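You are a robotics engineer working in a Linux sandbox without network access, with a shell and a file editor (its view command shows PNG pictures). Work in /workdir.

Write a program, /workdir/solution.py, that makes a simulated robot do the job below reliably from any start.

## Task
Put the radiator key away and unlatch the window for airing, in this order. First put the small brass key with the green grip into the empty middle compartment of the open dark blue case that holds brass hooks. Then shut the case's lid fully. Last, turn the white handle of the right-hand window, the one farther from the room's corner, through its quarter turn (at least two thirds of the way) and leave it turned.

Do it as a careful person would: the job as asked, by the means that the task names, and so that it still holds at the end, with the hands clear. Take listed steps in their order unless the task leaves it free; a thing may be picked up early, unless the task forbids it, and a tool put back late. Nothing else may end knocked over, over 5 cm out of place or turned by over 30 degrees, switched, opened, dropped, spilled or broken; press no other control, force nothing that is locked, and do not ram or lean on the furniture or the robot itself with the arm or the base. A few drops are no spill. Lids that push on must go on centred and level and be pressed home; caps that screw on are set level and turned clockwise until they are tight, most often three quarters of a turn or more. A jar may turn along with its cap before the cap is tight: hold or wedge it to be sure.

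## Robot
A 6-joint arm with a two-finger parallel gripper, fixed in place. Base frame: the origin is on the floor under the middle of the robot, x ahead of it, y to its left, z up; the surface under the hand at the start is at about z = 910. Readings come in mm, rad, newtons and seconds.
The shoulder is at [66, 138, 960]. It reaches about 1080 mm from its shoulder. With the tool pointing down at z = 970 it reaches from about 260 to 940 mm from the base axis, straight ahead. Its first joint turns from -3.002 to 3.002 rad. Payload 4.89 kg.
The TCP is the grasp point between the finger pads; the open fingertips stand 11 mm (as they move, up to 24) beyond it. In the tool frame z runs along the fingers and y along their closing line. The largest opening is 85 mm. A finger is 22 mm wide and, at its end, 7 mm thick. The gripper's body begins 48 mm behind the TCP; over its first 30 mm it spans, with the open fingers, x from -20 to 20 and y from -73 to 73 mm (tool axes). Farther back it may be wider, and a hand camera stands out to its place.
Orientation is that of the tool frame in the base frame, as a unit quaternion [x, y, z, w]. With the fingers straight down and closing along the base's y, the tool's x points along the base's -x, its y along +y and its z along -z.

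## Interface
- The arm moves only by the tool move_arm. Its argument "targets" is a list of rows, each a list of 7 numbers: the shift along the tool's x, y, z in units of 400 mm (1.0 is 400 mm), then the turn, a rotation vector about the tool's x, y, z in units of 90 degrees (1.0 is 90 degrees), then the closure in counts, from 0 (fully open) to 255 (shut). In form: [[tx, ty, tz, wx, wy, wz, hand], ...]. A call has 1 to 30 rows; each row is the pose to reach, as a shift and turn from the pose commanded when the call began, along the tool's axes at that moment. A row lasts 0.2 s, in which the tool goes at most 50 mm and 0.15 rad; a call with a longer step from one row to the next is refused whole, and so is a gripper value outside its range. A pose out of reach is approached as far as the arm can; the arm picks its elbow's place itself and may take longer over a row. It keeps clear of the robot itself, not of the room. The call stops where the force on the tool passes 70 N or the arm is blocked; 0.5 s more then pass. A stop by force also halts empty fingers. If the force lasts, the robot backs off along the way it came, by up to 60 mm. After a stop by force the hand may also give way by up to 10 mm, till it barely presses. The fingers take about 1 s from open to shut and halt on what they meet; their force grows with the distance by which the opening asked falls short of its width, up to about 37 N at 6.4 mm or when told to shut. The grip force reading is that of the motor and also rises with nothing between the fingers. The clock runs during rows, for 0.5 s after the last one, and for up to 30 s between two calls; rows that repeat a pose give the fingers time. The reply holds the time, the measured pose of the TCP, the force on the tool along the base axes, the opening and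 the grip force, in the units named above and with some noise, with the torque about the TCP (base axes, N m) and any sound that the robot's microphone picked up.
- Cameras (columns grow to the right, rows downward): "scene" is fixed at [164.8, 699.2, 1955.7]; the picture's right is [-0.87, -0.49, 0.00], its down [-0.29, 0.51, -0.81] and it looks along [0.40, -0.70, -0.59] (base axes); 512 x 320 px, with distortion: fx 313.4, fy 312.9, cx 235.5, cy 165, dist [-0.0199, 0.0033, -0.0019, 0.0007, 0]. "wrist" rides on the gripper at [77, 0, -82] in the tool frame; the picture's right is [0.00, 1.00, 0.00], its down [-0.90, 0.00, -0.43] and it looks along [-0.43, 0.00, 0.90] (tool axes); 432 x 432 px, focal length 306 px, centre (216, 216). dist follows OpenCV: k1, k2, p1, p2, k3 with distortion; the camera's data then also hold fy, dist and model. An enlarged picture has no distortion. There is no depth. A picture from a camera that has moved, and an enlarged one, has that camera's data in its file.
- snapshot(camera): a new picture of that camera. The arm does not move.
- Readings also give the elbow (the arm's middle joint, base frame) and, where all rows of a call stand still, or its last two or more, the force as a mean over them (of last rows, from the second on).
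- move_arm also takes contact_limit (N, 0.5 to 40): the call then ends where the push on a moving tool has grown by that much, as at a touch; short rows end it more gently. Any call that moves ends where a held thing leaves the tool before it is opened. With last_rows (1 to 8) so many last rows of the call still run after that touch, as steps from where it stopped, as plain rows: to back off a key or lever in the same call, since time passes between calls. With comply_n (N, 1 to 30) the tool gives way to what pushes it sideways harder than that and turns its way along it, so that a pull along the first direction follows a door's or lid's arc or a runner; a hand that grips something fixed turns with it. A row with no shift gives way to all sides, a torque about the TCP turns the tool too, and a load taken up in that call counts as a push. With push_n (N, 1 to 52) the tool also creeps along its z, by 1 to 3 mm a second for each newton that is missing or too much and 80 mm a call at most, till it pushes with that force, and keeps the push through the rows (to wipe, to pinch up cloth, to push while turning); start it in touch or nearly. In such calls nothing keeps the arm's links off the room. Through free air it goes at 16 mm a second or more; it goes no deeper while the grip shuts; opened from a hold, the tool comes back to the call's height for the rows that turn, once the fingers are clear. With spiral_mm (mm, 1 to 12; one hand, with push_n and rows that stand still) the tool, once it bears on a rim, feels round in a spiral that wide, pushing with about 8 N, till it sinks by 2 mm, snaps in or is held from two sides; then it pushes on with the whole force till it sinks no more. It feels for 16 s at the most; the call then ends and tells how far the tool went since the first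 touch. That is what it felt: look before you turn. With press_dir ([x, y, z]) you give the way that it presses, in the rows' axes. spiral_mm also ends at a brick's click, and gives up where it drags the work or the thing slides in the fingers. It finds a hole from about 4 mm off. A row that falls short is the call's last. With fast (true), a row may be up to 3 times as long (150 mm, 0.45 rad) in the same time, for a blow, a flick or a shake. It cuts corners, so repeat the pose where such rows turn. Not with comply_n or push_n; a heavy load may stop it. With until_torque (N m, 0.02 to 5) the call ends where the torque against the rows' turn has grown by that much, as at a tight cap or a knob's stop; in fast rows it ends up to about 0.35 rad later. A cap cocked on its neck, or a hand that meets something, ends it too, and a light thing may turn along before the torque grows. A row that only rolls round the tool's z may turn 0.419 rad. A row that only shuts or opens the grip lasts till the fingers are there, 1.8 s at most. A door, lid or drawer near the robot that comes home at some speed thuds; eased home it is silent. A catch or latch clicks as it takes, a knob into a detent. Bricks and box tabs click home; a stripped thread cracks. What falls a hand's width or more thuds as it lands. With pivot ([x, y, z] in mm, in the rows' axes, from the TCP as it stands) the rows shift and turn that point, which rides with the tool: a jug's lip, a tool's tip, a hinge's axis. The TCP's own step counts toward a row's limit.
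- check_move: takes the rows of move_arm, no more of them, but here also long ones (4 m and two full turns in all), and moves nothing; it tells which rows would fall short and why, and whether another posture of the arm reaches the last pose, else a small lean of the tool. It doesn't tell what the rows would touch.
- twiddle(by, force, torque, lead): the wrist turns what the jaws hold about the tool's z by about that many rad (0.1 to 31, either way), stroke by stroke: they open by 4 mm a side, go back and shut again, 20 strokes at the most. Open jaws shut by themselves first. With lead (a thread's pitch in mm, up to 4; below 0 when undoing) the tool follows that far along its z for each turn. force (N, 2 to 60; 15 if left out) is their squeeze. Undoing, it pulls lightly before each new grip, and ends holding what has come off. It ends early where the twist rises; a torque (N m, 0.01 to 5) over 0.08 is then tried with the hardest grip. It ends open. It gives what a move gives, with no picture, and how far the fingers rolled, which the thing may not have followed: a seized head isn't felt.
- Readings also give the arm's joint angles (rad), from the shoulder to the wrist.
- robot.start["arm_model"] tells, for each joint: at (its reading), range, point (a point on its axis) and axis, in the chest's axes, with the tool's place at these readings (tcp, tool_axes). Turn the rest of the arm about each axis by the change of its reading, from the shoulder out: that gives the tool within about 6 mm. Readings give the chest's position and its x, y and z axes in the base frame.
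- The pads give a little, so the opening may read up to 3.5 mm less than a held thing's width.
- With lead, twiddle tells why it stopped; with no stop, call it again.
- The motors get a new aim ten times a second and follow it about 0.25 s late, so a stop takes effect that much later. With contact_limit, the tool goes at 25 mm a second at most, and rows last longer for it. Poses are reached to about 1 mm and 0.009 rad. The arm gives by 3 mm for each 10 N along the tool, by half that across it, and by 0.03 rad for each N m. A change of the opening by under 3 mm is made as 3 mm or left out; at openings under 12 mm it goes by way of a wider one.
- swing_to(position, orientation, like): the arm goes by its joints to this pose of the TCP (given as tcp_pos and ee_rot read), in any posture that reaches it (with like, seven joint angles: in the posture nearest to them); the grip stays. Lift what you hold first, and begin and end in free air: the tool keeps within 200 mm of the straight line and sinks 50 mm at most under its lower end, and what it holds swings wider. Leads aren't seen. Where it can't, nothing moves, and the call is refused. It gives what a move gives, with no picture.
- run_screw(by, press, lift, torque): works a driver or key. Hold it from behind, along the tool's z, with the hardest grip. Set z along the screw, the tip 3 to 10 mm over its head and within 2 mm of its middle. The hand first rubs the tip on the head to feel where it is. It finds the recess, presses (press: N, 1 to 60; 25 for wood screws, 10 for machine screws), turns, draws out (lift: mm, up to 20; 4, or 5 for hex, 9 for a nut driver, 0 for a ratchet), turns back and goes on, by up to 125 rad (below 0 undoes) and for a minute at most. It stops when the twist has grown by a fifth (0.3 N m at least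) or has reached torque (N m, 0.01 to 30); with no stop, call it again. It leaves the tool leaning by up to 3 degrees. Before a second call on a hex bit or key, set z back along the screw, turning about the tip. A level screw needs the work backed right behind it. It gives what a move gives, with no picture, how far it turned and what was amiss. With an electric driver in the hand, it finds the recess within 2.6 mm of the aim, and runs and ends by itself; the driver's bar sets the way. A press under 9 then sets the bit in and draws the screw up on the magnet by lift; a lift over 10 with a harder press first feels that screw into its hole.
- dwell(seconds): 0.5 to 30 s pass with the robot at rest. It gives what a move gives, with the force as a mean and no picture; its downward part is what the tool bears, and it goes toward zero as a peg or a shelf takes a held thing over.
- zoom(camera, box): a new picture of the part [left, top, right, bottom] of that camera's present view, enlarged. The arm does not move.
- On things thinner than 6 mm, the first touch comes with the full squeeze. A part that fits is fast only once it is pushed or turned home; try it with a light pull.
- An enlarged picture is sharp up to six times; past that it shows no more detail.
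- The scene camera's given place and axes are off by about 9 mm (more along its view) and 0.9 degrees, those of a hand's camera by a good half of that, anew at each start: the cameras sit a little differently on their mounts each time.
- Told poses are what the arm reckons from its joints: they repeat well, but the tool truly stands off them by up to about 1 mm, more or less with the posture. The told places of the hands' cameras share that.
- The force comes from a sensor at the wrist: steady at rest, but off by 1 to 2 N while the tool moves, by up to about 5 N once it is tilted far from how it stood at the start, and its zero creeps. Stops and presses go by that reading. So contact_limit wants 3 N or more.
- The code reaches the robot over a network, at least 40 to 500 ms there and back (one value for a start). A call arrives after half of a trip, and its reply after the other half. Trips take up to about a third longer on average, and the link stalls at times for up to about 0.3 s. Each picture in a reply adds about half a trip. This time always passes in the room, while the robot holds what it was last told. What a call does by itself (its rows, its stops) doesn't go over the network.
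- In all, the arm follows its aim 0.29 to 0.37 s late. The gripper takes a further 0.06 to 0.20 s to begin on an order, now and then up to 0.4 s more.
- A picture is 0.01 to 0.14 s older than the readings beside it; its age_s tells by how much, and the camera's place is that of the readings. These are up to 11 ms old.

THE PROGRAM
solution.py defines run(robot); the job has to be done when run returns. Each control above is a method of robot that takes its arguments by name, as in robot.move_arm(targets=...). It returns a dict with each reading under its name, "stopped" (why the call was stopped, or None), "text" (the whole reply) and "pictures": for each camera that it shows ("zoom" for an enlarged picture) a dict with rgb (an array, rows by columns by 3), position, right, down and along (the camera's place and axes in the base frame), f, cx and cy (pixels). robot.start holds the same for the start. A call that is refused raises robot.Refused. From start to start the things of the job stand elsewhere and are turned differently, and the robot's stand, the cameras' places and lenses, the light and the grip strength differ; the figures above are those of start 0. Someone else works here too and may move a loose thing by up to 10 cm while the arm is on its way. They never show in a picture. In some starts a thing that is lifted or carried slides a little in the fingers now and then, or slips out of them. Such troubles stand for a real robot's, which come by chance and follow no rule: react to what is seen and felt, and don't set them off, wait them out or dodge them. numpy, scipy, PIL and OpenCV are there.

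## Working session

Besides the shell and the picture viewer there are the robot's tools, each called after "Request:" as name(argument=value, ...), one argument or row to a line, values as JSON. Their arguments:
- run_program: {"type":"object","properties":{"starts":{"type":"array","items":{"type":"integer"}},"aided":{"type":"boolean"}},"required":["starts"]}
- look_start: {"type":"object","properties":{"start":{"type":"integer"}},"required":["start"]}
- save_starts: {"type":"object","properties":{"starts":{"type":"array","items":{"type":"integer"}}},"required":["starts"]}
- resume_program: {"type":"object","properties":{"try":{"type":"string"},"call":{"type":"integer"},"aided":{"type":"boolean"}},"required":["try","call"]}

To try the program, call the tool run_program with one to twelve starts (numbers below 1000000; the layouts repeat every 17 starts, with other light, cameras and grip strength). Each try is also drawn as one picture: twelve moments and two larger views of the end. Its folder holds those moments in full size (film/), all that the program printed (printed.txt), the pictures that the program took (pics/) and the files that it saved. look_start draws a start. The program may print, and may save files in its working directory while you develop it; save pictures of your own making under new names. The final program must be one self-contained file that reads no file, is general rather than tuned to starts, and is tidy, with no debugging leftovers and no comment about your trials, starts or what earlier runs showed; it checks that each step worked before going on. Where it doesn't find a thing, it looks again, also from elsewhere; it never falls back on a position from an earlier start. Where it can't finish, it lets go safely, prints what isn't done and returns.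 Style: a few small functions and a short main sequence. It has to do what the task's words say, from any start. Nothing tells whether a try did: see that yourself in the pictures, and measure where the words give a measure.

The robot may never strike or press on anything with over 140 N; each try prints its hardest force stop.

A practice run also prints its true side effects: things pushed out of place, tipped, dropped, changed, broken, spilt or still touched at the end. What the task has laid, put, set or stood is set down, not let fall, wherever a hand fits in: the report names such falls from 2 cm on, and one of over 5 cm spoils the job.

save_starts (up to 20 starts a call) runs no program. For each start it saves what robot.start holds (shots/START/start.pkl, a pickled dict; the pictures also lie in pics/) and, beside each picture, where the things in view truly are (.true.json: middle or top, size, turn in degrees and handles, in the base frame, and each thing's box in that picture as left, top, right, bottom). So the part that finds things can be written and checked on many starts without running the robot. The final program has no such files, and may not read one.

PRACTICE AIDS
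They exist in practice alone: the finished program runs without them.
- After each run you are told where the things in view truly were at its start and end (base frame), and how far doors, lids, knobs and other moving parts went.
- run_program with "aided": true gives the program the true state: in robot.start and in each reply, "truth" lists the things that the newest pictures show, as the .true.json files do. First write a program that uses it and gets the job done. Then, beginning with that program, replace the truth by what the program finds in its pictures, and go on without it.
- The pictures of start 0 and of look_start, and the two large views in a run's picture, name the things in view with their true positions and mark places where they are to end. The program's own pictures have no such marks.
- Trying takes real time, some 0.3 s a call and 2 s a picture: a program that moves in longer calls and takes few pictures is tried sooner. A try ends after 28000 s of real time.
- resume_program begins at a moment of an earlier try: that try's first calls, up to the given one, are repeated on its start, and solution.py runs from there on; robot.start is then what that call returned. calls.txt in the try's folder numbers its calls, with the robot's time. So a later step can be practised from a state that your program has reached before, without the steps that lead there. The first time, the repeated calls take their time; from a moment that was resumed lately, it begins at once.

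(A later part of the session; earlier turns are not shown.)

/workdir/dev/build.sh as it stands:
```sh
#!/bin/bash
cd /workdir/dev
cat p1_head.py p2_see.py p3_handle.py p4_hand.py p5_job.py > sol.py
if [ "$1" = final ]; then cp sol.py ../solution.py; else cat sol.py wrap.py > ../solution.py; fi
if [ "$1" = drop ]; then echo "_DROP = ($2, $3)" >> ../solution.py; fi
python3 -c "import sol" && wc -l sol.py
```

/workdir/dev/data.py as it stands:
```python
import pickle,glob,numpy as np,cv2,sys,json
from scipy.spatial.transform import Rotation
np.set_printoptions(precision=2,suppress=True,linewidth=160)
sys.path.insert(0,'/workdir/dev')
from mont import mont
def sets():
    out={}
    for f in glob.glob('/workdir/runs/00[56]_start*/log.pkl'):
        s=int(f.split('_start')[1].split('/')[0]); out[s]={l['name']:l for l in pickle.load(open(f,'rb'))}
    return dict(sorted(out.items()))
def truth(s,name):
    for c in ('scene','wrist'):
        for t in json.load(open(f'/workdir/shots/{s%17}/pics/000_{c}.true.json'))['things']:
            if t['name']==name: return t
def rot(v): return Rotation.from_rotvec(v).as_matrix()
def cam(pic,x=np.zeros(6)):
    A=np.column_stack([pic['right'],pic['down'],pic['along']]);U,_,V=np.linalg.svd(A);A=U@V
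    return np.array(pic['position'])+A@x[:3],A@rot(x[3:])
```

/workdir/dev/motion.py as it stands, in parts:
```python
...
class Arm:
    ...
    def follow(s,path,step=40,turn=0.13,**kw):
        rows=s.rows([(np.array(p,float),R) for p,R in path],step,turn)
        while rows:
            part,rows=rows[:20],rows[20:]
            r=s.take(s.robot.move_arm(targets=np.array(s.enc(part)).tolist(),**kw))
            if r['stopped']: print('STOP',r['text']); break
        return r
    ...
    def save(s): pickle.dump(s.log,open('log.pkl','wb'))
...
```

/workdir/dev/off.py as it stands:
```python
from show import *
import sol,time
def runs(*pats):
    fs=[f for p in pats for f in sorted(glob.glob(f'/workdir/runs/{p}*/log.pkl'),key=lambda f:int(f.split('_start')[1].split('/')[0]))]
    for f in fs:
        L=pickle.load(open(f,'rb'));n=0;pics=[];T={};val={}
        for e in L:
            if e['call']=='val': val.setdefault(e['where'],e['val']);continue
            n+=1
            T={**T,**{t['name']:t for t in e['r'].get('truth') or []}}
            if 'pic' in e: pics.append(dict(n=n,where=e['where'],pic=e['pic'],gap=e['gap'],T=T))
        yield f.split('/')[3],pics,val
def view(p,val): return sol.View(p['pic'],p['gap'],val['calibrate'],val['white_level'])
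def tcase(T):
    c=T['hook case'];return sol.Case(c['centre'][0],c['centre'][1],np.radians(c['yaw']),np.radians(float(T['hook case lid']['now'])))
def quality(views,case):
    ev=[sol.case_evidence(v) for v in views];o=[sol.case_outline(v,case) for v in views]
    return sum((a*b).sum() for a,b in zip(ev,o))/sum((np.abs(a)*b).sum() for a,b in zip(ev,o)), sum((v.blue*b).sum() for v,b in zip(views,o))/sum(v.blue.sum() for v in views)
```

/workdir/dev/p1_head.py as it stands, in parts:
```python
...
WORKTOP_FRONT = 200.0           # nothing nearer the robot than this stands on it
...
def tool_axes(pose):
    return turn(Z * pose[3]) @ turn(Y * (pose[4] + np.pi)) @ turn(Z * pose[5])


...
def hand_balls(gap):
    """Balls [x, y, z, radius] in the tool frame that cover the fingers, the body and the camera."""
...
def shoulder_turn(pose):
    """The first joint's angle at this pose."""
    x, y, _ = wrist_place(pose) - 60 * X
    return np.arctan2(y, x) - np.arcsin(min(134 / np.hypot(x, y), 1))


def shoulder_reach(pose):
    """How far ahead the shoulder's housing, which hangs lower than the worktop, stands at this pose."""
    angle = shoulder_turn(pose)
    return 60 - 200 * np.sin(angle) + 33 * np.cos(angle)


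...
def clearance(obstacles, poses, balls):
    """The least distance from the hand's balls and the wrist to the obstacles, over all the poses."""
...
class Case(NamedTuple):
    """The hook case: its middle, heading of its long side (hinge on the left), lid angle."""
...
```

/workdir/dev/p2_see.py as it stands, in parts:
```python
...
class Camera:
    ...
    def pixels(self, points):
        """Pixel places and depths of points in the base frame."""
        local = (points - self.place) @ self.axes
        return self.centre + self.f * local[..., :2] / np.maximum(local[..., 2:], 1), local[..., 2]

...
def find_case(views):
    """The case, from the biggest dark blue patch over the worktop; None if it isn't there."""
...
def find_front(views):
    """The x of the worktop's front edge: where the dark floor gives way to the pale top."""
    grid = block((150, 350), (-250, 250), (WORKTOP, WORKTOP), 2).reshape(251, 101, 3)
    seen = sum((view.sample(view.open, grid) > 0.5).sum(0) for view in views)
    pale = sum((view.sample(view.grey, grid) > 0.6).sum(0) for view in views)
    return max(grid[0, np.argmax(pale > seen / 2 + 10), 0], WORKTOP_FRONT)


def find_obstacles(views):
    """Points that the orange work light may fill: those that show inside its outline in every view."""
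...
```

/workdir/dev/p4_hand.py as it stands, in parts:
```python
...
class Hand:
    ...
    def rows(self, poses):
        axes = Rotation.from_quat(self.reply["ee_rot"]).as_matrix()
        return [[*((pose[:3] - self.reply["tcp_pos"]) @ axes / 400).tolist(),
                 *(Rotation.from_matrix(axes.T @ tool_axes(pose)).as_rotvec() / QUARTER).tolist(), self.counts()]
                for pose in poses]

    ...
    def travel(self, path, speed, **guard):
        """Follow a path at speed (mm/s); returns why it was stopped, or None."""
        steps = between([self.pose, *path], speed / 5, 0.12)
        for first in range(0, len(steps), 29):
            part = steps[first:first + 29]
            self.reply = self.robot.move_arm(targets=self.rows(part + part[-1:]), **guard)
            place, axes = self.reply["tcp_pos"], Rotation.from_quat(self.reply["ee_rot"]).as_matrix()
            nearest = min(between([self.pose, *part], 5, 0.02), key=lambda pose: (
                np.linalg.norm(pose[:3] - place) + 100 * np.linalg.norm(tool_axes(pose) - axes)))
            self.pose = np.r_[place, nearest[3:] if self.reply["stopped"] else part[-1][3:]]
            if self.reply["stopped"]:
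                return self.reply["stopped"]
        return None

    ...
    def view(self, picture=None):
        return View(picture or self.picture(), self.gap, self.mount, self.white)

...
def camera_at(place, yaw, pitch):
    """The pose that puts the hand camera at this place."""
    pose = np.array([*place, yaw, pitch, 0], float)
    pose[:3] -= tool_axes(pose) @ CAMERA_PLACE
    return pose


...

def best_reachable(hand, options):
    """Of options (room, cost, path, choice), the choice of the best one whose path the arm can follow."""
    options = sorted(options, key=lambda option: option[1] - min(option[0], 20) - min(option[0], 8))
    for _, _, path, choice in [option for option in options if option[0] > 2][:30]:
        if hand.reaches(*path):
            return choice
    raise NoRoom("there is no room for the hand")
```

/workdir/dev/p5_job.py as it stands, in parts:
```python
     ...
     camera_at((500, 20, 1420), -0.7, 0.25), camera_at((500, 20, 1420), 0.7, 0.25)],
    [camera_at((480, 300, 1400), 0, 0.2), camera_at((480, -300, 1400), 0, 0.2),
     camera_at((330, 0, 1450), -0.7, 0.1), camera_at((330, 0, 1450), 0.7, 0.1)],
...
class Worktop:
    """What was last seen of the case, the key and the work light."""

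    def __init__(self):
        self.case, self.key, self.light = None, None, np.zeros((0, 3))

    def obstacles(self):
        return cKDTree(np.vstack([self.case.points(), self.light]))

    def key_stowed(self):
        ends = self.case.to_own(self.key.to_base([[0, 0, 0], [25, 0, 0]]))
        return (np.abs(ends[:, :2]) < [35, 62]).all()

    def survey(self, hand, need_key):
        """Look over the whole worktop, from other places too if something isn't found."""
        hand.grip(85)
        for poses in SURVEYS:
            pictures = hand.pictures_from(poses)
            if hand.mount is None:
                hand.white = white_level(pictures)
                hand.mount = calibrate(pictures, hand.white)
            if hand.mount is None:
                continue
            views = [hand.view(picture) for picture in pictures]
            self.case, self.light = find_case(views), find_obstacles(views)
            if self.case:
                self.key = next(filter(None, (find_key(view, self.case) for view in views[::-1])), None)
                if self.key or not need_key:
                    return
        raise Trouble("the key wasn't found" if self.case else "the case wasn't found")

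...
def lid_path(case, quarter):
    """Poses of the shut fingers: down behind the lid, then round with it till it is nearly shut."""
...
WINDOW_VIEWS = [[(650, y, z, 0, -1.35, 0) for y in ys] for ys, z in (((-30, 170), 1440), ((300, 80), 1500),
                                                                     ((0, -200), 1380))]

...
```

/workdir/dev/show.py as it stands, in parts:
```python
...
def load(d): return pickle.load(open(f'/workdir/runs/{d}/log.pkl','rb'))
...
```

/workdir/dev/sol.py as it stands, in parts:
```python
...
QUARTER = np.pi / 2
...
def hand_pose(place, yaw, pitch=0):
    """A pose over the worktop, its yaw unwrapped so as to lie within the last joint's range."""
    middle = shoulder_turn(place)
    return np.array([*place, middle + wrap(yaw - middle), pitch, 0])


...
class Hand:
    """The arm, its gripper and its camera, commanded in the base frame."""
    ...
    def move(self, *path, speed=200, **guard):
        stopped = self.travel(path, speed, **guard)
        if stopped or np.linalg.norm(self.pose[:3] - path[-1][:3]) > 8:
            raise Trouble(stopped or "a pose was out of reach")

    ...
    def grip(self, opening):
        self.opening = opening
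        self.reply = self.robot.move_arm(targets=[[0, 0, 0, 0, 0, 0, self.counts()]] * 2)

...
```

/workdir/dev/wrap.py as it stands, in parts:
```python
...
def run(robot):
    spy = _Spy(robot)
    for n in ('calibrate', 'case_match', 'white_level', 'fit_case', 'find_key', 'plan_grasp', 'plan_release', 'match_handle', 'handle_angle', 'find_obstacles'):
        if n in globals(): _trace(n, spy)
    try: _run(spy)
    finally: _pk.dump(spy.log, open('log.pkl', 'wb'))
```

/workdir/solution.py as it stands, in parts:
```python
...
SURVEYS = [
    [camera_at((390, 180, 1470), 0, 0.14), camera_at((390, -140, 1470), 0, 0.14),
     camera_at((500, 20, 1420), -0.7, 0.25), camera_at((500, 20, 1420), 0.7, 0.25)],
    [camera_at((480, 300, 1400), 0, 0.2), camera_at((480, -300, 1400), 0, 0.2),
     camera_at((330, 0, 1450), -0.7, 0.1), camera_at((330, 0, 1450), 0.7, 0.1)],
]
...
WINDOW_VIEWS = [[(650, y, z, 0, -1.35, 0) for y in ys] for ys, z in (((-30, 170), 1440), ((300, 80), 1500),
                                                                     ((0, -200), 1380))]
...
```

```bash
cd /workdir/dev; python3 - <<'E'
def sub(f,a,b,n=1):
    s=open(f).read(); assert s.count(a)==n,(f,a,s.count(a)); open(f,'w').write(s.replace(a,b))
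sub('p4_hand.py','''def best_reachable(hand, options):
    """Of options (room, cost, path, choice), the choice of the best one whose path the arm can follow."""
    options = sorted(options, key=lambda option: option[1] - min(option[0], 20) - min(option[0], 8))
    for _, _, path, choice in [option for option in options if option[0] > 2][:30]:
''','''def best_reachable(hand, top, options):
    """Of options (room, cost, path, choice), the choice of the best one whose path the arm can follow."""
    ranked = [(cost - min(room, 20) - min(room, 8), path, choice) for room, cost, path, choice in options
              if room > 2 and max(map(shoulder_reach, path)) < top.front - 5]
    for _, path, choice in sorted(ranked, key=lambda option: option[0])[:30]:
''')
sub('p5_job.py','best_reachable(hand, options)','best_reachable(hand, top, options)',3)
sub('p5_job.py','''    """What was last seen of the case, the key and the work light."""

    def __init__(self):
        self.case, self.key, self.light = None, None, np.zeros((0, 3))
''','''    """What was last seen of the case, the key, the work light and the front edge."""

    def __init__(self):
        self.case, self.key, self.light, self.front = None, None, np.zeros((0, 3)), WORKTOP_FRONT
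''')
sub('p5_job.py','''            self.case, self.light = find_case(views), find_obstacles(views)
''','''            self.case, self.light, self.front = find_case(views), find_obstacles(views), find_front(views)
''')
sub('p5_job.py','''    [camera_at((480, 300, 1400), 0, 0.2), camera_at((480, -300, 1400), 0, 0.2),''','''    [camera_at((480, 300, 1400), 0, 0.25), camera_at((500, -200, 1400), -0.4, 0.25),''')
sub('p5_job.py','((0, -200), 1380)','((80, -120), 1380)')
sub('p4_hand.py','''            self.reply = self.robot.move_arm(targets=self.rows(part + part[-1:]), **guard)
''','''            try:
                self.reply = self.robot.move_arm(targets=self.rows(part + part[-1:]), **guard)
            except self.robot.Refused as refusal:
                return f"refused: {refusal}"
''')
sub('wrap.py',"'find_obstacles')","'find_obstacles', 'find_front')")
E
./build.sh; python3 - <<'E'
from off import *
from scipy.spatial.transform import Rotation
for s in sol.SURVEYS+sol.WINDOW_VIEWS: print([(round(sol.shoulder_turn(np.array(p,float)),2),round(sol.shoulder_reach(np.array(p,float)))) for p in s])
err=[]
for f in glob.glob('../runs/01[45]*/log.pkl'):
    for e in pickle.load(open(f,'rb')):
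        if e['call']=='move_arm':
            r=e['r'];w=np.array(r['tcp_pos'])-242*Rotation.from_quat(r['ee_rot']).as_matrix()[:,2]
            x,y=w[0]-60,w[1];err.append(np.arctan2(y,x)-np.arcsin(134/np.hypot(x,y))-r['joint angles'][0])
print(np.percentile(err,[0,5,50,95,100]))
for name,pics,val in runs('011','015'): print(sol.find_front([view(p,val) for p in pics[:4]]),end=' ')
E
```

```text
845 sol.py
[(np.float64(0.11), 72), (np.float64(-0.62), 203), (np.float64(-0.36), 161), (np.float64(-0.08), 108)]
[(np.float64(0.29), 34), (np.float64(-0.65), 207), (np.float64(-0.57), 196), (np.float64(-0.22), 137)]
[(np.float64(-0.47), 180), (np.float64(0.1), 73)]
[(np.float64(0.41), 11), (np.float64(-0.16), 124)]
[(np.float64(-0.16), 124), (np.float64(-0.69), 213)]
[-0.01 -0.    0.    0.    0.  ]
276.0 274.0 274.0 274.0 276.0 274.0 276.0 226.0 276.0 272.0 274.0 274.0 274.0 224.0 276.0 276.0 
```

```bash
cd /workdir/dev; ./build.sh drop 0.3 0.9; cat >> ../solution.py <<'E'
SURVEYS.reverse(); WINDOW_VIEWS.reverse()
E
tail -3 ../solution.py
```

```text
845 sol.py
    finally: _pk.dump(spy.log, open('log.pkl', 'wb'))
_DROP = (0.3, 0.9)
SURVEYS.reverse(); WINDOW_VIEWS.reverse()
```

Request:
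run_program(
  starts=[2005,2022,2011,2012,2013,2015],
  aided=true,
)

```text
start 2005: the program ran to its end; ended at 208 s after 105 calls; force stops 0; side effects: none; picture: runs/016_start2005/film.png
truly, at the start (base frame, mm): radiator key middle [606.0, 251.0, 915.0], turned 97.0 degrees; hook case middle [368.0, 61.0, 928.0], turned -136.0 degrees; hook case lid middle [423.0, 3.0, 1016.0], turned to 100.0 degrees (shut 0.0, open 115.0); second window handle middle [968.0, 182.0, 1448.0], turned to 0.0 degrees (shut 0.0, open 90.0); work light switch middle [561.0, 36.0, 1084.0], turned to -7.0 degrees (shut -7.0, open 7.0); cup hook middle [396.0, 134.0, 917.0], turned -134.0 degrees; cup hook middle [418.0, 111.0, 917.0], turned -136.0 degrees; cup hook middle [443.0, 86.0, 917.0], turned -139.0 degrees; cup hook middle [303.0, 25.0, 917.0], turned -138.0 degrees; work light middle [612.0, 54.0, 995.0], turned -70.0 degrees; cup hook middle [331.0, -4.0, 917.0], turned -135.0 degrees; battery pack middle [638.0, 64.0, 953.0], turned -70.0 degrees
truly, at the end (base frame, mm): hook case middle [368.0, 61.0, 928.0], turned -136.0 degrees; hook case lid middle [367.0, 63.0, 949.0], turned to -0.0 degrees (shut 0.0, open 115.0); second window handle middle [969.0, 151.0, 1471.0], turned to 89.2 degrees (shut 0.0, open 90.0); second window middle [1016.0, -42.0, 1459.0], turned to 0.1 degrees (shut 0.0, open 55.0)
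truly, parts that move: hook case lid turns from 0 (shut) to 115 (open) degrees: 100 at the start, -0 to 100 on the way, -0 at the end; second window handle turns from 0 (shut) to 90 (open) degrees: 0 at the start, 0 to 89.2 on the way, 89.2 at the end; work light switch turns from -7 (shut) to 7 (open) degrees: -7 at the start, -7 to -7 on the way, -7 at the end; laser measure key slides from 0 (shut) to 4 (open) mm: -0 at the start, -0 to -0 on the way, -0 at the end; sink tap turns from 0 (shut) to 60 (open) degrees: 0 at the start, 0 to 0 on the way, 0 at the end; second window turns from 0 (shut) to 55 (open) degrees: 0 at the start, 0 to 0.1 on the way, 0.1 at the end
Trouble: the key is no longer seen where it was
Trouble: injected slip
Done: the key is in the case, the lid is shut and the handle is turned.

start 2022: the program ran to its end; ended at 225 s after 108 calls; force stops 0; side effects: none; picture: runs/016_start2022/film.png
truly, at the start (base frame, mm): radiator key middle [606.0, 251.0, 915.0], turned 97.0 degrees; hook case middle [368.0, 61.0, 928.0], turned -136.0 degrees; hook case lid middle [423.0, 3.0, 1016.0], turned to 100.0 degrees (shut 0.0, open 115.0); second window handle middle [968.0, 182.0, 1448.0], turned to 0.0 degrees (shut 0.0, open 90.0); work light switch middle [561.0, 36.0, 1084.0], turned to -7.0 degrees (shut -7.0, open 7.0); cup hook middle [396.0, 134.0, 917.0], turned -134.0 degrees; cup hook middle [418.0, 111.0, 917.0], turned -136.0 degrees; cup hook middle [443.0, 86.0, 917.0], turned -139.0 degrees; cup hook middle [303.0, 25.0, 917.0], turned -138.0 degrees; work light middle [612.0, 54.0, 995.0], turned -70.0 degrees; cup hook middle [331.0, -4.0, 917.0], turned -135.0 degrees; battery pack middle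 [638.0, 64.0, 953.0], turned -70.0 degrees
truly, at the end (base frame, mm): hook case middle [368.0, 61.0, 928.0], turned -136.0 degrees; hook case lid middle [367.0, 63.0, 949.0], turned to -0.0 degrees (shut 0.0, open 115.0); second window handle middle [970.0, 151.0, 1471.0], turned to 89.3 degrees (shut 0.0, open 90.0); second window middle [1016.0, -42.0, 1459.0], turned to 0.2 degrees (shut 0.0, open 55.0)
truly, parts that move: hook case lid turns from 0 (shut) to 115 (open) degrees: 100 at the start, -0 to 100 on the way, -0 at the end; second window handle turns from 0 (shut) to 90 (open) degrees: 0 at the start, 0 to 89.3 on the way, 89.3 at the end; work light switch turns from -7 (shut) to 7 (open) degrees: -7 at the start, -7 to -7 on the way, -7 at the end; laser measure key slides from 0 (shut) to 4 (open) mm: -0 at the start, -0 to -0 on the way, -0 at the end; second window turns from 0 (shut) to 55 (open) degrees: 0 at the start, 0 to 0.2 on the way, 0.2 at the end
Trouble: injected slip
Trouble: a pose was out of reach
Done: the key is in the case, the lid is shut and the handle is turned.

start 2011: the program ran to its end; ended at 154 s after 86 calls; force stops 0; side effects: sill key was dropped, not set down; picture: runs/016_start2011/film.png
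truly, at the start (base frame, mm): radiator key middle [570.0, 105.0, 915.0], turned 73.0 degrees; hook case middle [397.0, 13.0, 928.0], turned 0.0 degrees; hook case lid middle [396.0, 86.0, 1017.0], turned to 94.6 degrees (shut 0.0, open 115.0); second window handle middle [1018.0, 32.0, 1448.0], turned to 0.0 degrees (shut 0.0, open 90.0); cup hook middle [468.0, 34.0, 917.0], turned 1.0 degrees; cup hook middle [468.0, -6.0, 917.0], turned -2.0 degrees; work light middle [662.0, -96.0, 995.0], turned -70.0 degrees; battery pack middle [688.0, -86.0, 953.0], turned -70.0 degrees
truly, at the end (base frame, mm): radiator key middle [451.0, 23.0, 925.0], turned -97.0 degrees; hook case middle [397.0, 13.0, 928.0], turned 0.0 degrees; hook case lid middle [396.0, 86.0, 1017.0], turned to 94.6 degrees (shut 0.0, open 115.0); second window handle middle [1018.0, 32.0, 1448.0], turned to 0.0 degrees (shut 0.0, open 90.0); work light switch middle [611.0, -114.0, 1084.0], turned to -7.0 degrees (shut -7.0, open 7.0); cup hook middle [325.0, 12.0, 917.0], turned 0.0 degrees; cup hook middle [468.0, -6.0, 917.0], turned -2.0 degrees; cup hook middle [326.0, -21.0, 917.0], turned 3.0 degrees; cup hook middle [468.0, 34.0, 917.0], turned 1.0 degrees; cup hook middle [324.0, 47.0, 917.0], turned -2.0 degrees; work light middle [662.0, -96.0, 995.0], turned -70.0 degrees; battery pack middle [688.0, -86.0, 953.0], turned -70.0 degrees
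truly, parts that move: hook case lid turns from 0 (shut) to 115 (open) degrees: 94.6 at the start, 94.6 to 94.6 on the way, 94.6 at the end; second window handle turns from 0 (shut) to 90 (open) degrees: 0 at the start, 0 to 0 on the way, 0 at the end; sink tap turns from 0 (shut) to 60 (open) degrees: 0 at the start, 0 to 0 on the way, 0 at the end; work light switch turns from -7 (shut) to 7 (open) degrees: -7 at the start, -7 to -7 on the way, -7 at the end; laser measure key slides from 0 (shut) to 4 (open) mm: -0 at the start, -0 to -0 on the way, -0 at the end
Trouble: injected slip
Trouble: there is no room for the hand
Trouble: there is no room for the hand
Trouble: there is no room for the hand
Trouble: there is no room for the hand
Trouble: there is no room for the hand
Not done: put the key into the case; shut the lid; turn the window handle

start 2012: the program ran to its end; ended at 116 s after 68 calls; force stops 0; side effects: none; picture: runs/016_start2012/film.png
truly, at the start (base frame, mm): radiator key middle [522.0, 96.0, 915.0], turned 19.0 degrees; hook case middle [435.0, -67.0, 928.0], turned -104.0 degrees; hook case lid middle [512.0, -87.0, 1016.0], turned to 100.0 degrees (shut 0.0, open 115.0); second window handle middle [1018.0, 32.0, 1448.0], turned to 0.0 degrees (shut 0.0, open 90.0); work light switch middle [611.0, -114.0, 1084.0], turned to -7.0 degrees (shut -7.0, open 7.0); cup hook middle [486.0, -6.0, 917.0], turned -107.0 degrees; cup hook middle [451.0, 2.0, 917.0], turned -104.0 degrees; cup hook middle [420.0, 10.0, 917.0], turned -102.0 degrees; work light middle [662.0, -96.0, 995.0], turned -70.0 degrees; battery pack middle [688.0, -86.0, 953.0], turned -70.0 degrees
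truly, at the end (base frame, mm): radiator key middle [428.0, -64.0, 919.0], turned -14.0 degrees; hook case middle [435.0, -67.0, 928.0], turned -104.0 degrees; hook case lid middle [512.0, -87.0, 1016.0], turned to 100.1 degrees (shut 0.0, open 115.0); second window handle middle [1018.0, 32.0, 1448.0], turned to 0.0 degrees (shut 0.0, open 90.0); work light switch middle [611.0, -114.0, 1084.0], turned to -7.0 degrees (shut -7.0, open 7.0); cup hook middle [451.0, 2.0, 917.0], turned -104.0 degrees; cup hook middle [420.0, 10.0, 917.0], turned -102.0 degrees; cup hook middle [399.0, -133.0, 917.0], turned -106.0 degrees; cup hook middle [438.0, -142.0, 917.0], turned -103.0 degrees; cup hook middle [486.0, -6.0, 917.0], turned -107.0 degrees; work light middle [662.0, -96.0, 995.0], turned -70.0 degrees; battery pack middle [688.0, -86.0, 953.0], turned -70.0 degrees
truly, parts that move: hook case lid turns from 0 (shut) to 115 (open) degrees: 100 at the start, 100 to 100.1 on the way, 100.1 at the end; second window handle turns from 0 (shut) to 90 (open) degrees: 0 at the start, 0 to 0 on the way, 0 at the end; work light switch turns from -7 (shut) to 7 (open) degrees: -7 at the start, -7 to -7 on the way, -7 at the end; sink tap turns from 0 (shut) to 60 (open) degrees: 0 at the start, 0 to 0 on the way, 0 at the end; laser measure key slides from 0 (shut) to 4 (open) mm: -0 at the start, -0 to -0 on the way, -0 at the end; left window unit door turns from 0 (shut) to 100 (open) degrees: 0 at the start, 0 to 0 on the way, 0 at the end
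Trouble: injected slip
Trouble: there is no room for the hand
Trouble: there is no room for the hand
Trouble: there is no room for the hand
Not done: shut the lid; turn the window handle

start 2013: the program ran to its end; ended at 183 s after 86 calls; force stops 0; side effects: none; picture: runs/016_start2013/film.png
truly, at the start (base frame, mm): radiator key middle [496.0, 9.0, 915.0], turned -17.0 degrees; hook case middle [375.0, -136.0, 928.0], turned 18.0 degrees; hook case lid middle [350.0, -60.0, 1016.0], turned to 100.0 degrees (shut 0.0, open 115.0); second window handle middle [1018.0, 32.0, 1448.0], turned to 0.0 degrees (shut 0.0, open 90.0); work light switch middle [611.0, -114.0, 1084.0], turned to -7.0 degrees (shut -7.0, open 7.0); work light middle [662.0, -96.0, 995.0], turned -70.0 degrees; battery pack middle [688.0, -86.0, 953.0], turned -70.0 degrees; cup hook middle [450.0, -131.0, 917.0], turned 16.0 degrees
truly, at the end (base frame, mm): hook case middle [375.0, -136.0, 928.0], turned 18.0 degrees; hook case lid middle [376.0, -138.0, 949.0], turned to -0.0 degrees (shut 0.0, open 115.0); second window handle middle [1019.0, 1.0, 1471.0], turned to 88.7 degrees (shut 0.0, open 90.0); second window middle [1066.0, -192.0, 1459.0], turned to 0.1 degrees (shut 0.0, open 55.0)
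truly, parts that move: hook case lid turns from 0 (shut) to 115 (open) degrees: 100 at the start, -0 to 100 on the way, -0 at the end; second window handle turns from 0 (shut) to 90 (open) degrees: 0 at the start, 0 to 88.7 on the way, 88.7 at the end; work light switch turns from -7 (shut) to 7 (open) degrees: -7 at the start, -7 to -7 on the way, -7 at the end; sink tap turns from 0 (shut) to 60 (open) degrees: 0 at the start, 0 to 0 on the way, 0 at the end; laser measure key slides from 0 (shut) to 4 (open) mm: -0 at the start, -0 to -0 on the way, -0 at the end; left window unit door turns from 0 (shut) to 100 (open) degrees: 0 at the start, 0 to 0 on the way, 0 at the end; second window turns from 0 (shut) to 55 (open) degrees: 0 at the start, 0 to 0.1 on the way, 0.1 at the end
Trouble: injected slip
Done: the key is in the case, the lid is shut and the handle is turned.

start 2015: the program ran to its end; ended at 134 s after 68 calls; force stops 0; side effects: sill key was dropped, not set down; picture: runs/016_start2015/film.png
truly, at the start (base frame, mm): radiator key middle [312.0, 182.0, 915.0], turned 7.0 degrees; hook case middle [382.0, 42.0, 928.0], turned 16.0 degrees; hook case lid middle [365.0, 102.0, 1017.0], turned to 86.1 degrees (shut 0.0, open 115.0); second window handle middle [1018.0, 132.0, 1448.0], turned to 0.0 degrees (shut 0.0, open 90.0); work light switch middle [611.0, -14.0, 1084.0], turned to -7.0 degrees (shut -7.0, open 7.0); cup hook middle [457.0, 43.0, 917.0], turned 13.0 degrees; work light middle [662.0, 4.0, 995.0], turned -70.0 degrees; battery pack middle [688.0, 14.0, 953.0], turned -70.0 degrees
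truly, at the end (base frame, mm): hook case middle [382.0, 42.0, 928.0], turned 16.0 degrees; hook case lid middle [383.0, 40.0, 949.0], turned to -0.0 degrees (shut 0.0, open 115.0); second window handle middle [1018.0, 101.0, 1471.0], turned to 89.8 degrees (shut 0.0, open 90.0); second window middle [1066.0, -92.0, 1459.0], turned to 0.1 degrees (shut 0.0, open 55.0)
truly, parts that move: hook case lid turns from 0 (shut) to 115 (open) degrees: 86.1 at the start, -0 to 86.1 on the way, -0 at the end; second window handle turns from 0 (shut) to 90 (open) degrees: 0 at the start, 0 to 89.8 on the way, 89.8 at the end; work light switch turns from -7 (shut) to 7 (open) degrees: -7 at the start, -7 to -7 on the way, -7 at the end; laser measure key slides from 0 (shut) to 4 (open) mm: -0 at the start, -0 to -0 on the way, -0 at the end; second window turns from 0 (shut) to 55 (open) degrees: 0 at the start, 0 to 0.1 on the way, 0.1 at the end
Trouble: injected slip
Done: the key is in the case, the lid is shut and the handle is turned.
```

```bash
cd /workdir/dev; python3 brief.py 016 | cut -c1-400; python3 show.py 016_start2022 | grep -v PIC | sed -n 55,130p | cut -c1-200; echo; python3 show.py 016_start2012 | grep "find_obst\|find_front\|fit_case"
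```

```text
016_start2005 cal[ 0.99  0.95  1.89 -4.15  8.51] gr((3.14 32.00 0.00) 46.00) gr((3.14 32.00 -0.35) 46.00) gr((0.00 32.00 0.00) 46.00) ang90.00 mh [0.6  0.93 0.95] 
    keys [(1, (606, 251, 97)), (17, (586, 197, 88)), (18, (584, 191, 86)), (19, (578, 173, 83)), (42, (510, 180, 27))] cases [(1, (368, 61, -136))] end (array([-2., -4., -9.]), 180, 176) (42, 'carry_key', 'injected slip')
016_start2011 cal[-0.46  2.77  4.56 -8.14 -8.01] gr((0.00 32.00 0.17) 46.00) mh [0] 
    keys [(1, (570, 105, 73))] cases [(1, (397, 13, 0))] end (array([54., 10., -3.]), 263, 177) (23, 'carry_key', 'injected slip')
016_start2012 cal[-0.56  2.88  8.07 -0.13  7.32] gr((-1.57 40.00 0.00) 54.00) gr((-1.57 40.00 0.00) 54.00) mh [0] 
    keys [(1, (522, 96, 19))] cases [(1, (435, -67, -104))] end (array([-1., -8., -9.]), 90, 0) (23, 'carry_key', 'injected slip')
016_start2013 cal[ 2.97 -1.86 -3.37  4.35  7.3 ] gr((-1.57 40.00 -0.17) 54.00) gr((1.57 40.00 -0.35) 54.00) ang90.00 mh [0.89 0.92 0.88] 
    keys [(1, (496, 9, -17)), (23, (576, -187, -11))] cases [(1, (375, -136, 18))] end (array([  4., -11.,  -9.]), 270, 0) (23, 'carry_key', 'injected slip')
016_start2015 cal[-3.71 -0.9   1.06 -7.75  3.41] gr((0.00 32.00 0.00) 46.00) ang90.00 mh [0.83 0.9  0.89] 
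    keys [(1, (312, 182, 7))] cases [(1, (382, 42, 16))] end (array([  9., -11.,  -9.]), 189, 176) (23, 'carry_key', 'injected slip')
016_start2022 cal[ -2.06   5.04   7.59 -11.13   4.83] gr((0.00 32.00 0.00) 46.00) gr((0.00 32.00 0.00) 40.00) gr((0.00 32.00 -0.17) 40.00) ang90.00 mh [0.49 0.84 0.93] 
    keys [(1, (606, 251, 97)), (23, (515, 121, -54))] cases [(1, (368, 61, -136))] end (array([-3., -3., -9.]), 180, 0) (23, 'carry_key', 'injected slip')
      = fit_case (368.51 59.13 -2.36 1.73)
      = find_obstacles <2377>
      = find_front 226.00
      = find_key ([506.83 131.31 915.  ] -0.87)
52 watch_case 103.2 [361.7, 65.6, 1200.0] g 85.0  
      = case_match 0.85
      = fit_case (368.60 59.35 -2.36 1.73)
      = plan_grasp ((0.00 32.00 -0.17) 40.00)
55 pick_key/approach_key 109.2 [482.2, 160.5, 1154.4] g 40.3  
      = find_key ([506.7  129.85 915.  ] -0.91)
57 pick_key/approach_key 112.1 [496.0, 143.6, 1040.2] g 40.3  
      = find_key ([505.92 131.07 915.  ] -0.87)
59 pick_key/approach_key 114.5 [502.3, 135.5, 974.9] g 40.3  
      = find_key ([505.51 131.95 915.  ] -0.91)
61 pick_key/touch 118.7 [505.6, 131.2, 933.8] g 40.7 stopped in row 16: the force on the tool changed by as much as was ask 
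62 pick_key 120.0 [506.7, 131.5, 935.8] g 40.7  
63 pick_key/grip 121.8 [506.7, 131.5, 935.8] g 32.0  key:[515, 121, 915],-52,t0 case:[368, 61, 928],-136,t0 lid:100.0 handle:0.0
      = plan_release [359.3   55.75 939.89   0.78  -0.17   0.  ]
65 carry_key 128.2 [354.0, 49.4, 981.9] g 32.0  key:[363, 58, 961],45,t0 case:[368, 61, 928],-136,t0 lid:100.0 handle:0.0
      = case_match 0.88
67 carry_key/set_down/touch 132.6 [359.1, 55.8, 940.1] g 32.0 stopped in row 17: the force on the tool changed by as much as was ask key:[368, 65, 919],45,t0 case:[368, 61, 928],-136,t0 lid:100.0 hand
68 carry_key/set_down/grip 134.3 [359.1, 55.8, 940.1] g 38.9  key:[368, 65, 919],44,t0 case:[368, 61, 928],-136,t0 lid:100.0 handle:0.0
69 carry_key/set_down 136.3 [353.4, 50.5, 984.5] g 38.9  
70 carry_key/set_down/rise 138.5 [332.8, 29.5, 1155.4] g 38.9  
71 watch_case 140.1 [361.8, 66.0, 1199.6] g 38.9  
      = case_match 0.83
      = fit_case (368.60 59.36 -2.36 1.73)
      = find_key ([359.81  55.86 919.  ] 0.79)
73 watch_case 142.1 [361.5, 66.0, 1200.6] g 38.9  
      = case_match 0.84
      = fit_case (368.39 59.32 -2.36 1.73)
75 grip 144.8 [361.5, 66.0, 1200.6] g 0.0  
77 shut_lid 146.9 [452.9, -24.8, 1154.5] g 0.0  
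78 shut_lid 153.7 [338.7, 89.6, 998.9] g 0.0  key:[368, 65, 919],44,t0 case:[368, 61, 928],-136,t0 lid:12.2 handle:0.0
79 shut_lid 155.2 [336.9, 90.5, 985.4] g 0.0  key:[368, 65, 919],44,t0 case:[368, 61, 928],-136,t0 lid:5.4 handle:0.0
80 touch 160.6 [336.8, 91.4, 974.8] g 0.0 stopped in row 24: the force on the tool changed by as much as was ask key:[368, 65, 919],44,t0 case:[368, 61, 928],-136,t0 lid:-0.0 handle:0.0
81 rise 163.1 [335.7, 91.0, 1155.1] g 0.0  
82 grip 165.5 [335.7, 91.0, 1155.1] g 85.3  
84 find_handle 168.2 [519.9, 50.0, 1309.5] g 85.3  
85 find_handle 171.7 [649.5, 80.1, 1380.9] g 85.3  
87 find_handle 174.2 [649.5, -120.8, 1380.2] g 85.3  
      = match_handle (0.49 [ 972.  186. 1476.])
89 find_handle 185.1 [650.3, 300.7, 1498.3] g 85.3  
91 find_handle 187.6 [649.4, 79.5, 1499.6] g 85.3  
      = match_handle (0.84 [ 960.  180. 1474.])
93 find_handle/handle_views 195.7 [815.8, 232.8, 1470.8] g 85.3  
95 find_handle/handle_views 198.2 [816.2, 126.9, 1473.6] g 85.3  
      = match_handle (0.89 [ 960.  180. 1472.])
97 swing_handle 202.2 [913.8, 179.7, 1417.1] g 44.3  
98 swing_handle 205.0 [948.9, 180.5, 1416.9] g 44.3  
99 swing_handle/grip 206.8 [948.9, 178.0, 1416.7] g 15.8  [-3.2, -4.1, 1.6] key:[368, 65, 919],44,t0 case:[368, 61, 928],-136,t0 lid:-0.0 handle:-0.0
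100 swing_handle 212.7 [950.1, 120.7, 1474.0] g 15.8  [-1.7, -10.5, 6.7] key:[368, 65, 919],44,t0 case:[368, 61, 928],-136,t0 lid:-0.0 handle:89.2
101 swing_handle/grip 215.1 [950.2, 120.6, 1474.1] g 44.3  key:[368, 65, 919],44,t0 case:[368, 61, 928],-136,t0 lid:-0.0 handle:89.3
102 swing_handle 217.3 [859.3, 126.4, 1471.9] g 44.3  
103 handle_angle/handle_views 222.0 [815.9, 232.4, 1471.4] g 85.3  
105 handle_angle/handle_views 224.5 [815.7, 127.1, 1471.0] g 85.3  
      = match_handle (0.06 [ 960.  182. 1476.])
      = handle_angle 1.57

      = fit_case (435.41 -64.82 -1.81 1.74)
      = find_obstacles <1995>
      = find_front 276.00
      = fit_case (435.79 -64.86 -1.80 1.74)
      = fit_case (435.36 -63.70 -1.81 1.74)
      = find_obstacles <2147>
      = find_front 276.00
      = fit_case (436.12 -64.71 -1.80 1.74)
      = fit_case (436.35 -65.16 -1.81 1.75)
      = fit_case (436.14 -64.86 -1.80 1.75)
      = fit_case (436.25 -64.78 -1.80 1.75)
      = fit_case (436.17 -65.18 -1.81 1.74)
```

```bash
cd /workdir/dev; python3 show.py 016_start2022 33 44 | grep -v PIC | cut -c1-220; python3 - <<'E'
from show import *
L=load('016_start2022');n=0
for e in L:
    if e['call']=='val':continue
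    n+=1
    if 36<=n<=41 and e['call']!='snapshot': print(n,e['where'],e['r']['text'][:700],'\n')
E
cat > t13.py <<'E'
from off import *
from scipy.spatial import cKDTree
for f in sorted(glob.glob('/workdir/runs/01[0-6]*/log.pkl'),key=lambda f:int(f.split('_start')[1].split('/')[0])%17):
    L=pickle.load(open(f,'rb'));light=case=None
    for e in L:
        if e['call']=='val' and e['where']=='find_obstacles': light=e['val']
        if e['call']=='val' and e['where']=='fit_case' and e['val'] is not None and e['val'][3]>1: case=sol.Case(*e['val'])
    t=cKDTree(light);r=[round(sol.clearance(t,sol.lid_path(case,q),sol.hand_balls(0))) for q in range(4)]
    if max(r)<25: print(f.split('/')[3],int(f.split('_start')[1].split('/')[0])%17,len(light),r,light.min(0),light.max(0))
E
python3 t13.py
```

```text
      = case_match 0.77
      = fit_case (368.34 59.01 -2.36 1.72)
      = find_obstacles <2301>
      = find_front 226.00
      = find_key ([506.85 131.24 915.  ] -0.87)
34 watch_case 69.2 [360.8, 66.5, 1199.9] g 85.3  
      = case_match 0.85
      = fit_case (368.38 59.69 -2.36 1.74)
      = plan_grasp ((0.00 32.00 0.00) 40.00)
37 pick_key/approach_key 74.7 [507.1, 131.7, 1155.6] g 40.0  
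      = find_key ([506.48 130.38 915.  ] -0.89)
39 pick_key/approach_key 77.6 [506.6, 129.8, 1040.0] g 40.0  
      = find_key ([505.9  131.17 915.  ] -0.90)
41 pick_key/approach_key 80.0 [510.1, 128.2, 993.7] g 40.0  [1.8, -6.8, 41.5] 
42 back_off 82.8 [512.3, 124.7, 1136.5] g 40.0  
43 survey/grip 84.6 [512.3, 124.8, 1136.5] g 85.0  
44 survey 87.7 [534.3, 299.7, 1303.0] g 85.0  
36 stow_key/pick_key/approach_key/plan_grasp/best_reachable/reaches every row is in reach 

37 stow_key/pick_key/approach_key time: 74.7
tcp_pos: [507.1, 131.7, 1155.6]
ee_rot: [0.42, 0.907, 0.0, 0.0]
force: [0.0, -0.2, 0.2]
torque: [0.01, 0.01, 0.01]
finger_gap: 40.0
finger_force: 0.0
joint angles: [-0.005, -0.106, 0.0, 1.641, 1.534, 1.571, 0.864]
elbow: [15.1, 7.2, 1383.1]
joints allow a turn about the tool's z of: [2.094, -3.84]
chest position: [-0.2, -0.1, 960.0]
chest axes: [[1.0, 0.0, 0.0], [0.0, 1.0, 0.0], [0.0, 0.0, 1.0]] 

39 stow_key/pick_key/approach_key time: 77.6
tcp_pos: [506.6, 129.8, 1040.0]
ee_rot: [0.431, 0.903, 0.001, 0.002]
force: [0.0, 0.4, 0.5]
torque: [-0.08, 0.01, 0.02]
finger_gap: 40.0
finger_force: 0.0
joint angles: [-0.009, -0.08, 0.0, 1.915, 1.84, 1.571, 0.88]
elbow: [26.2, 6.9, 1384.0]
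joints allow a turn about the tool's z of: [2.094, -3.84]
chest position: [-0.2, -0.1, 960.0]
chest axes: [[1.0, 0.0, 0.0], [0.0, 1.0, 0.0], [0.0, 0.0, 1.0]] 

41 stow_key/pick_key/approach_key time: 80.0
tcp_pos: [510.1, 128.2, 993.7]
ee_rot: [0.433, 0.901, -0.01, 0.025]
force: [1.8, -6.8, 41.5]
torque: [-1.33, -0.56, 0.13]
finger_gap: 40.0
finger_force: 0.1
joint angles: [0.01, -0.042, 0.0, 2.014, 2.009, 1.613, 0.904]
elbow: [41.9, 6.8, 1385.0]
joints allow a turn about the tool's z of: [2.094, -3.84]
chest position: [-0.7, -0.2, 960.0]
chest axes: [[1.0, 0.0, 0.0007], [0.0, 1.0, 0.0004], [-0.0007, -0.0004, 1.0]] 

010_start6 6 2354 [3, 1, 3, 1] [ 560. -190.  915.] [ 720.  -10. 1095.]
012_start1009 6 2299 [2, 0, 2, 0] [ 560. -180.  915.] [ 710.  -10. 1095.]
013_start6 6 2350 [3, 1, 3, 1] [ 560. -190.  915.] [ 720.  -10. 1095.]
016_start2012 6 2147 [-5, -4, -5, -4] [ 560. -170.  915.] [ 750.    0. 1095.]
014_start2003 14 2666 [4, 2, 4, 2] [560. -80. 915.] [ 740.   90. 1095.]
015_start2003 14 2603 [5, 3, 5, 3] [560. -80. 915.] [ 730.   90. 1095.]
011_start14 14 2354 [11, 10, 11, 10] [560. -80. 915.] [ 720.   90. 1095.]
012_start1000 14 2498 [9, 7, 9, 7] [560. -80. 915.] [ 720.   90. 1095.]
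```

```bash
cd /workdir/dev; cat > t14.py <<'E'
from off import *
import cv2
from PIL import Image
name=sys.argv[1];a=int(sys.argv[2])
for name,pics,val in runs(name):
    T=pics[0]['T'];print({k:v for k,v in T['work light'].items() if k!='box'},T.get('work light switch'))
    P=pics[a:a+4];V=[view(p,val) for p in P];pts=sol.find_obstacles(V);ims=[];ims2=[]
    top=pts[pts[:,2]>1070];print(len(pts),'top',top.min(0),top.max(0))
    for p,v in zip(P,V):
        c=v.pixels(pts.mean(0))[0].astype(int);im=cv2.resize(p['pic']['rgb'],None,fx=2,fy=2,interpolation=cv2.INTER_CUBIC);im2=im.copy()
        im2[cv2.resize(np.uint8(v.orange),None,fx=2,fy=2)>0]=(255,0,255)
        for q,z in zip(v.pixels(pts)[0],pts[:,2]):
            if z>1060: cv2.circle(im2,(2*q+0.5).astype(int).tolist(),1,(0,255,0) if z<1080 else (0,0,255),-1)
        x0,y0=np.clip(2*c-160,0,864-320);ims.append(im[y0:y0+320,x0:x0+320]);ims2.append(im2[y0:y0+320,x0:x0+320])
    extra=[cv2.resize(p['pic']['rgb'],(320,320)) for p in pics[a+4:a+8]]
    Image.fromarray(np.vstack([np.hstack(ims),np.hstack(ims2),np.hstack(extra)])).save('/tmp/m.png')
E
rm /tmp/m.png; python3 t14.py 016_start2022 8 && ls /tmp/m.png
```

```text
{'name': 'work light', 'centre': [612.0, 54.0, 995.0], 'size': [140.0, 145.0, 170.0], 'yaw': -70.0, 'tilt': 0, 'foot_top_z': [910.0, 1080.0]} {'name': 'work light switch', 'centre': [561.0, 36.0, 1084.0], 'handles': [[568.0, 38.0, 1088.0]], 'moves': 'turns', 'axis': [-0.34, 0.94, 0.0], 'pivot': [561.0, 36.0, 1084.0], 'now': -7.0, 'shut_open': [-7.0, 7.0]}
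2301 top [ 470.  -20. 1075.] [ 570.  100. 1095.]
/tmp/m.png
```

View /tmp/m.png

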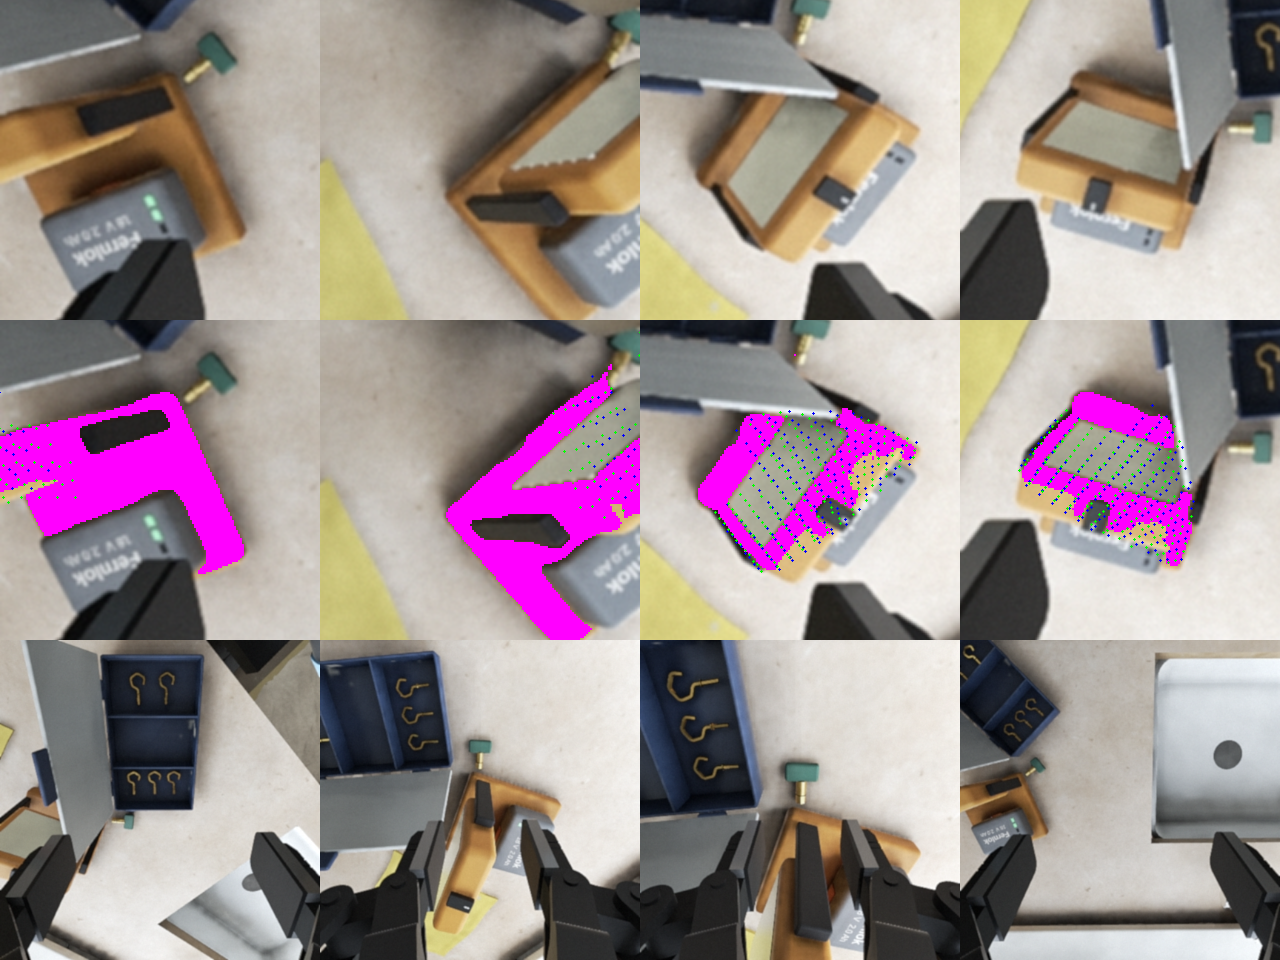

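```bash
cd /workdir/dev; cat sol.py > ../solution.py; cat >> ../solution.py <<'E'


def run(robot):
    import pickle
    hand = Hand(robot); out = []
    sc = robot.start['pictures']['scene']
    place = np.array([450, 330, 1400.])
    d = place - sc['position']; az = np.arctan2(d[1], d[0])
    for gap, yaw, pitch in ((40, az + QUARTER, 0), (40, az, 0), (0, az + QUARTER, 0), (0, az, 0)):
        hand.opening = gap
        hand.move(hand_pose(place, yaw, pitch)); hand.grip(gap)
        l = (place + [0, 0, 110] - sc['position']) @ np.column_stack([sc['right'], sc['down'], sc['along']])
        u, v = sc['cx'] + sc['f'] * l[0] / l[2], sc['cy'] + sc['f'] * l[1] / l[2]
        u, v = int(np.clip(u, 75, 430)), int(np.clip(v, 75, 244))
        r = robot.zoom(camera='scene', box=[u - 75, v - 75, u + 75, v + 75])
        out.append((hand.pose.copy(), hand.gap, r['pictures']['zoom']))
    pickle.dump(out, open('hand.pkl', 'wb'))
E
```

```text
(no output)
```

Request:
run_program(
  starts=[0],
  aided=true,
)

```text
start 0: the program ran to its end; ended at 19 s after 12 calls; force stops 0; side effects: none; picture: runs/017_start0/film.png
truly, at the start (base frame, mm): radiator key middle [355.0, 67.0, 915.0], turned -5.0 degrees; hook case middle [434.0, -80.0, 928.0], turned 5.0 degrees; hook case lid middle [427.0, -1.0, 1016.0], turned to 100.0 degrees (shut 0.0, open 115.0); second window handle middle [1018.0, 32.0, 1448.0], turned to 0.0 degrees (shut 0.0, open 90.0); cup hook middle [504.0, -53.0, 917.0], turned 6.0 degrees; work light middle [662.0, -96.0, 995.0], turned -70.0 degrees; cup hook middle [508.0, -93.0, 917.0], turned 3.0 degrees; battery pack middle [688.0, -86.0, 953.0], turned -70.0 degrees; cup hook middle [364.0, -87.0, 917.0], turned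 5.0 degrees; cup hook middle [366.0, -119.0, 917.0], turned 7.0 degrees
truly, at the end (base frame, mm): radiator key middle [355.0, 67.0, 915.0], turned -5.0 degrees; hook case middle [434.0, -80.0, 928.0], turned 5.0 degrees; hook case lid middle [427.0, -1.0, 1016.0], turned to 100.0 degrees (shut 0.0, open 115.0); second window handle middle [1018.0, 32.0, 1448.0], turned to 0.0 degrees (shut 0.0, open 90.0)
truly, parts that move: hook case lid turns from 0 (shut) to 115 (open) degrees: 100 at the start, 100 to 100 on the way, 100 at the end; second window handle turns from 0 (shut) to 90 (open) degrees: 0 at the start, 0 to 0 on the way, 0 at the end
```

```bash
cd /workdir/dev; rm -f /tmp/m.png; python3 - <<'E'
import pickle,cv2,numpy as np,sol
from PIL import Image
out=pickle.load(open('../runs/017_start0/hand.pkl','rb'));ims=[]
for pose,gap,p in out:
    im=p['rgb'].copy();s=600/im.shape[0];im=cv2.resize(im,None,fx=s,fy=s,interpolation=cv2.INTER_CUBIC)
    im=np.uint8(255*(im/255.)**0.6)
    A=np.column_stack([p['right'],p['down'],p['along']]);b=sol.hand_balls(gap)
    l=(pose[:3]+b[:,:3]@sol.tool_axes(pose).T-p['position'])@A
    uv=(np.array([p['cx'],p['cy']])+p['f']*l[:,:2]/l[:,2:])*s
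    m=np.zeros(im.shape[:2],np.uint8)
    for q,d,r in zip(uv,l[:,2],b[:,3]): cv2.circle(m,q.astype(int).tolist(),int(p['f']*s*r/d),1,-1)
    cv2.drawContours(im,cv2.findContours(m,cv2.RETR_LIST,cv2.CHAIN_APPROX_NONE)[0],-1,(0,255,0),1)
    print(im.shape,p['rgb'].shape,'mm/px',l[0,2]/p['f']/s);ims.append(im[:600,:600])
Image.fromarray(np.vstack([np.hstack(ims[:2]),np.hstack(ims[2:])])).save('/tmp/m.png')
E
ls /tmp/m.png
```

```text
(600, 960, 3) (320, 512, 3) mm/px 0.5569362390006524
(600, 960, 3) (320, 512, 3) mm/px 0.5653199154991265
(600, 960, 3) (320, 512, 3) mm/px 0.5713949614489459
(600, 960, 3) (320, 512, 3) mm/px 0.568222491250838
/tmp/m.png
```

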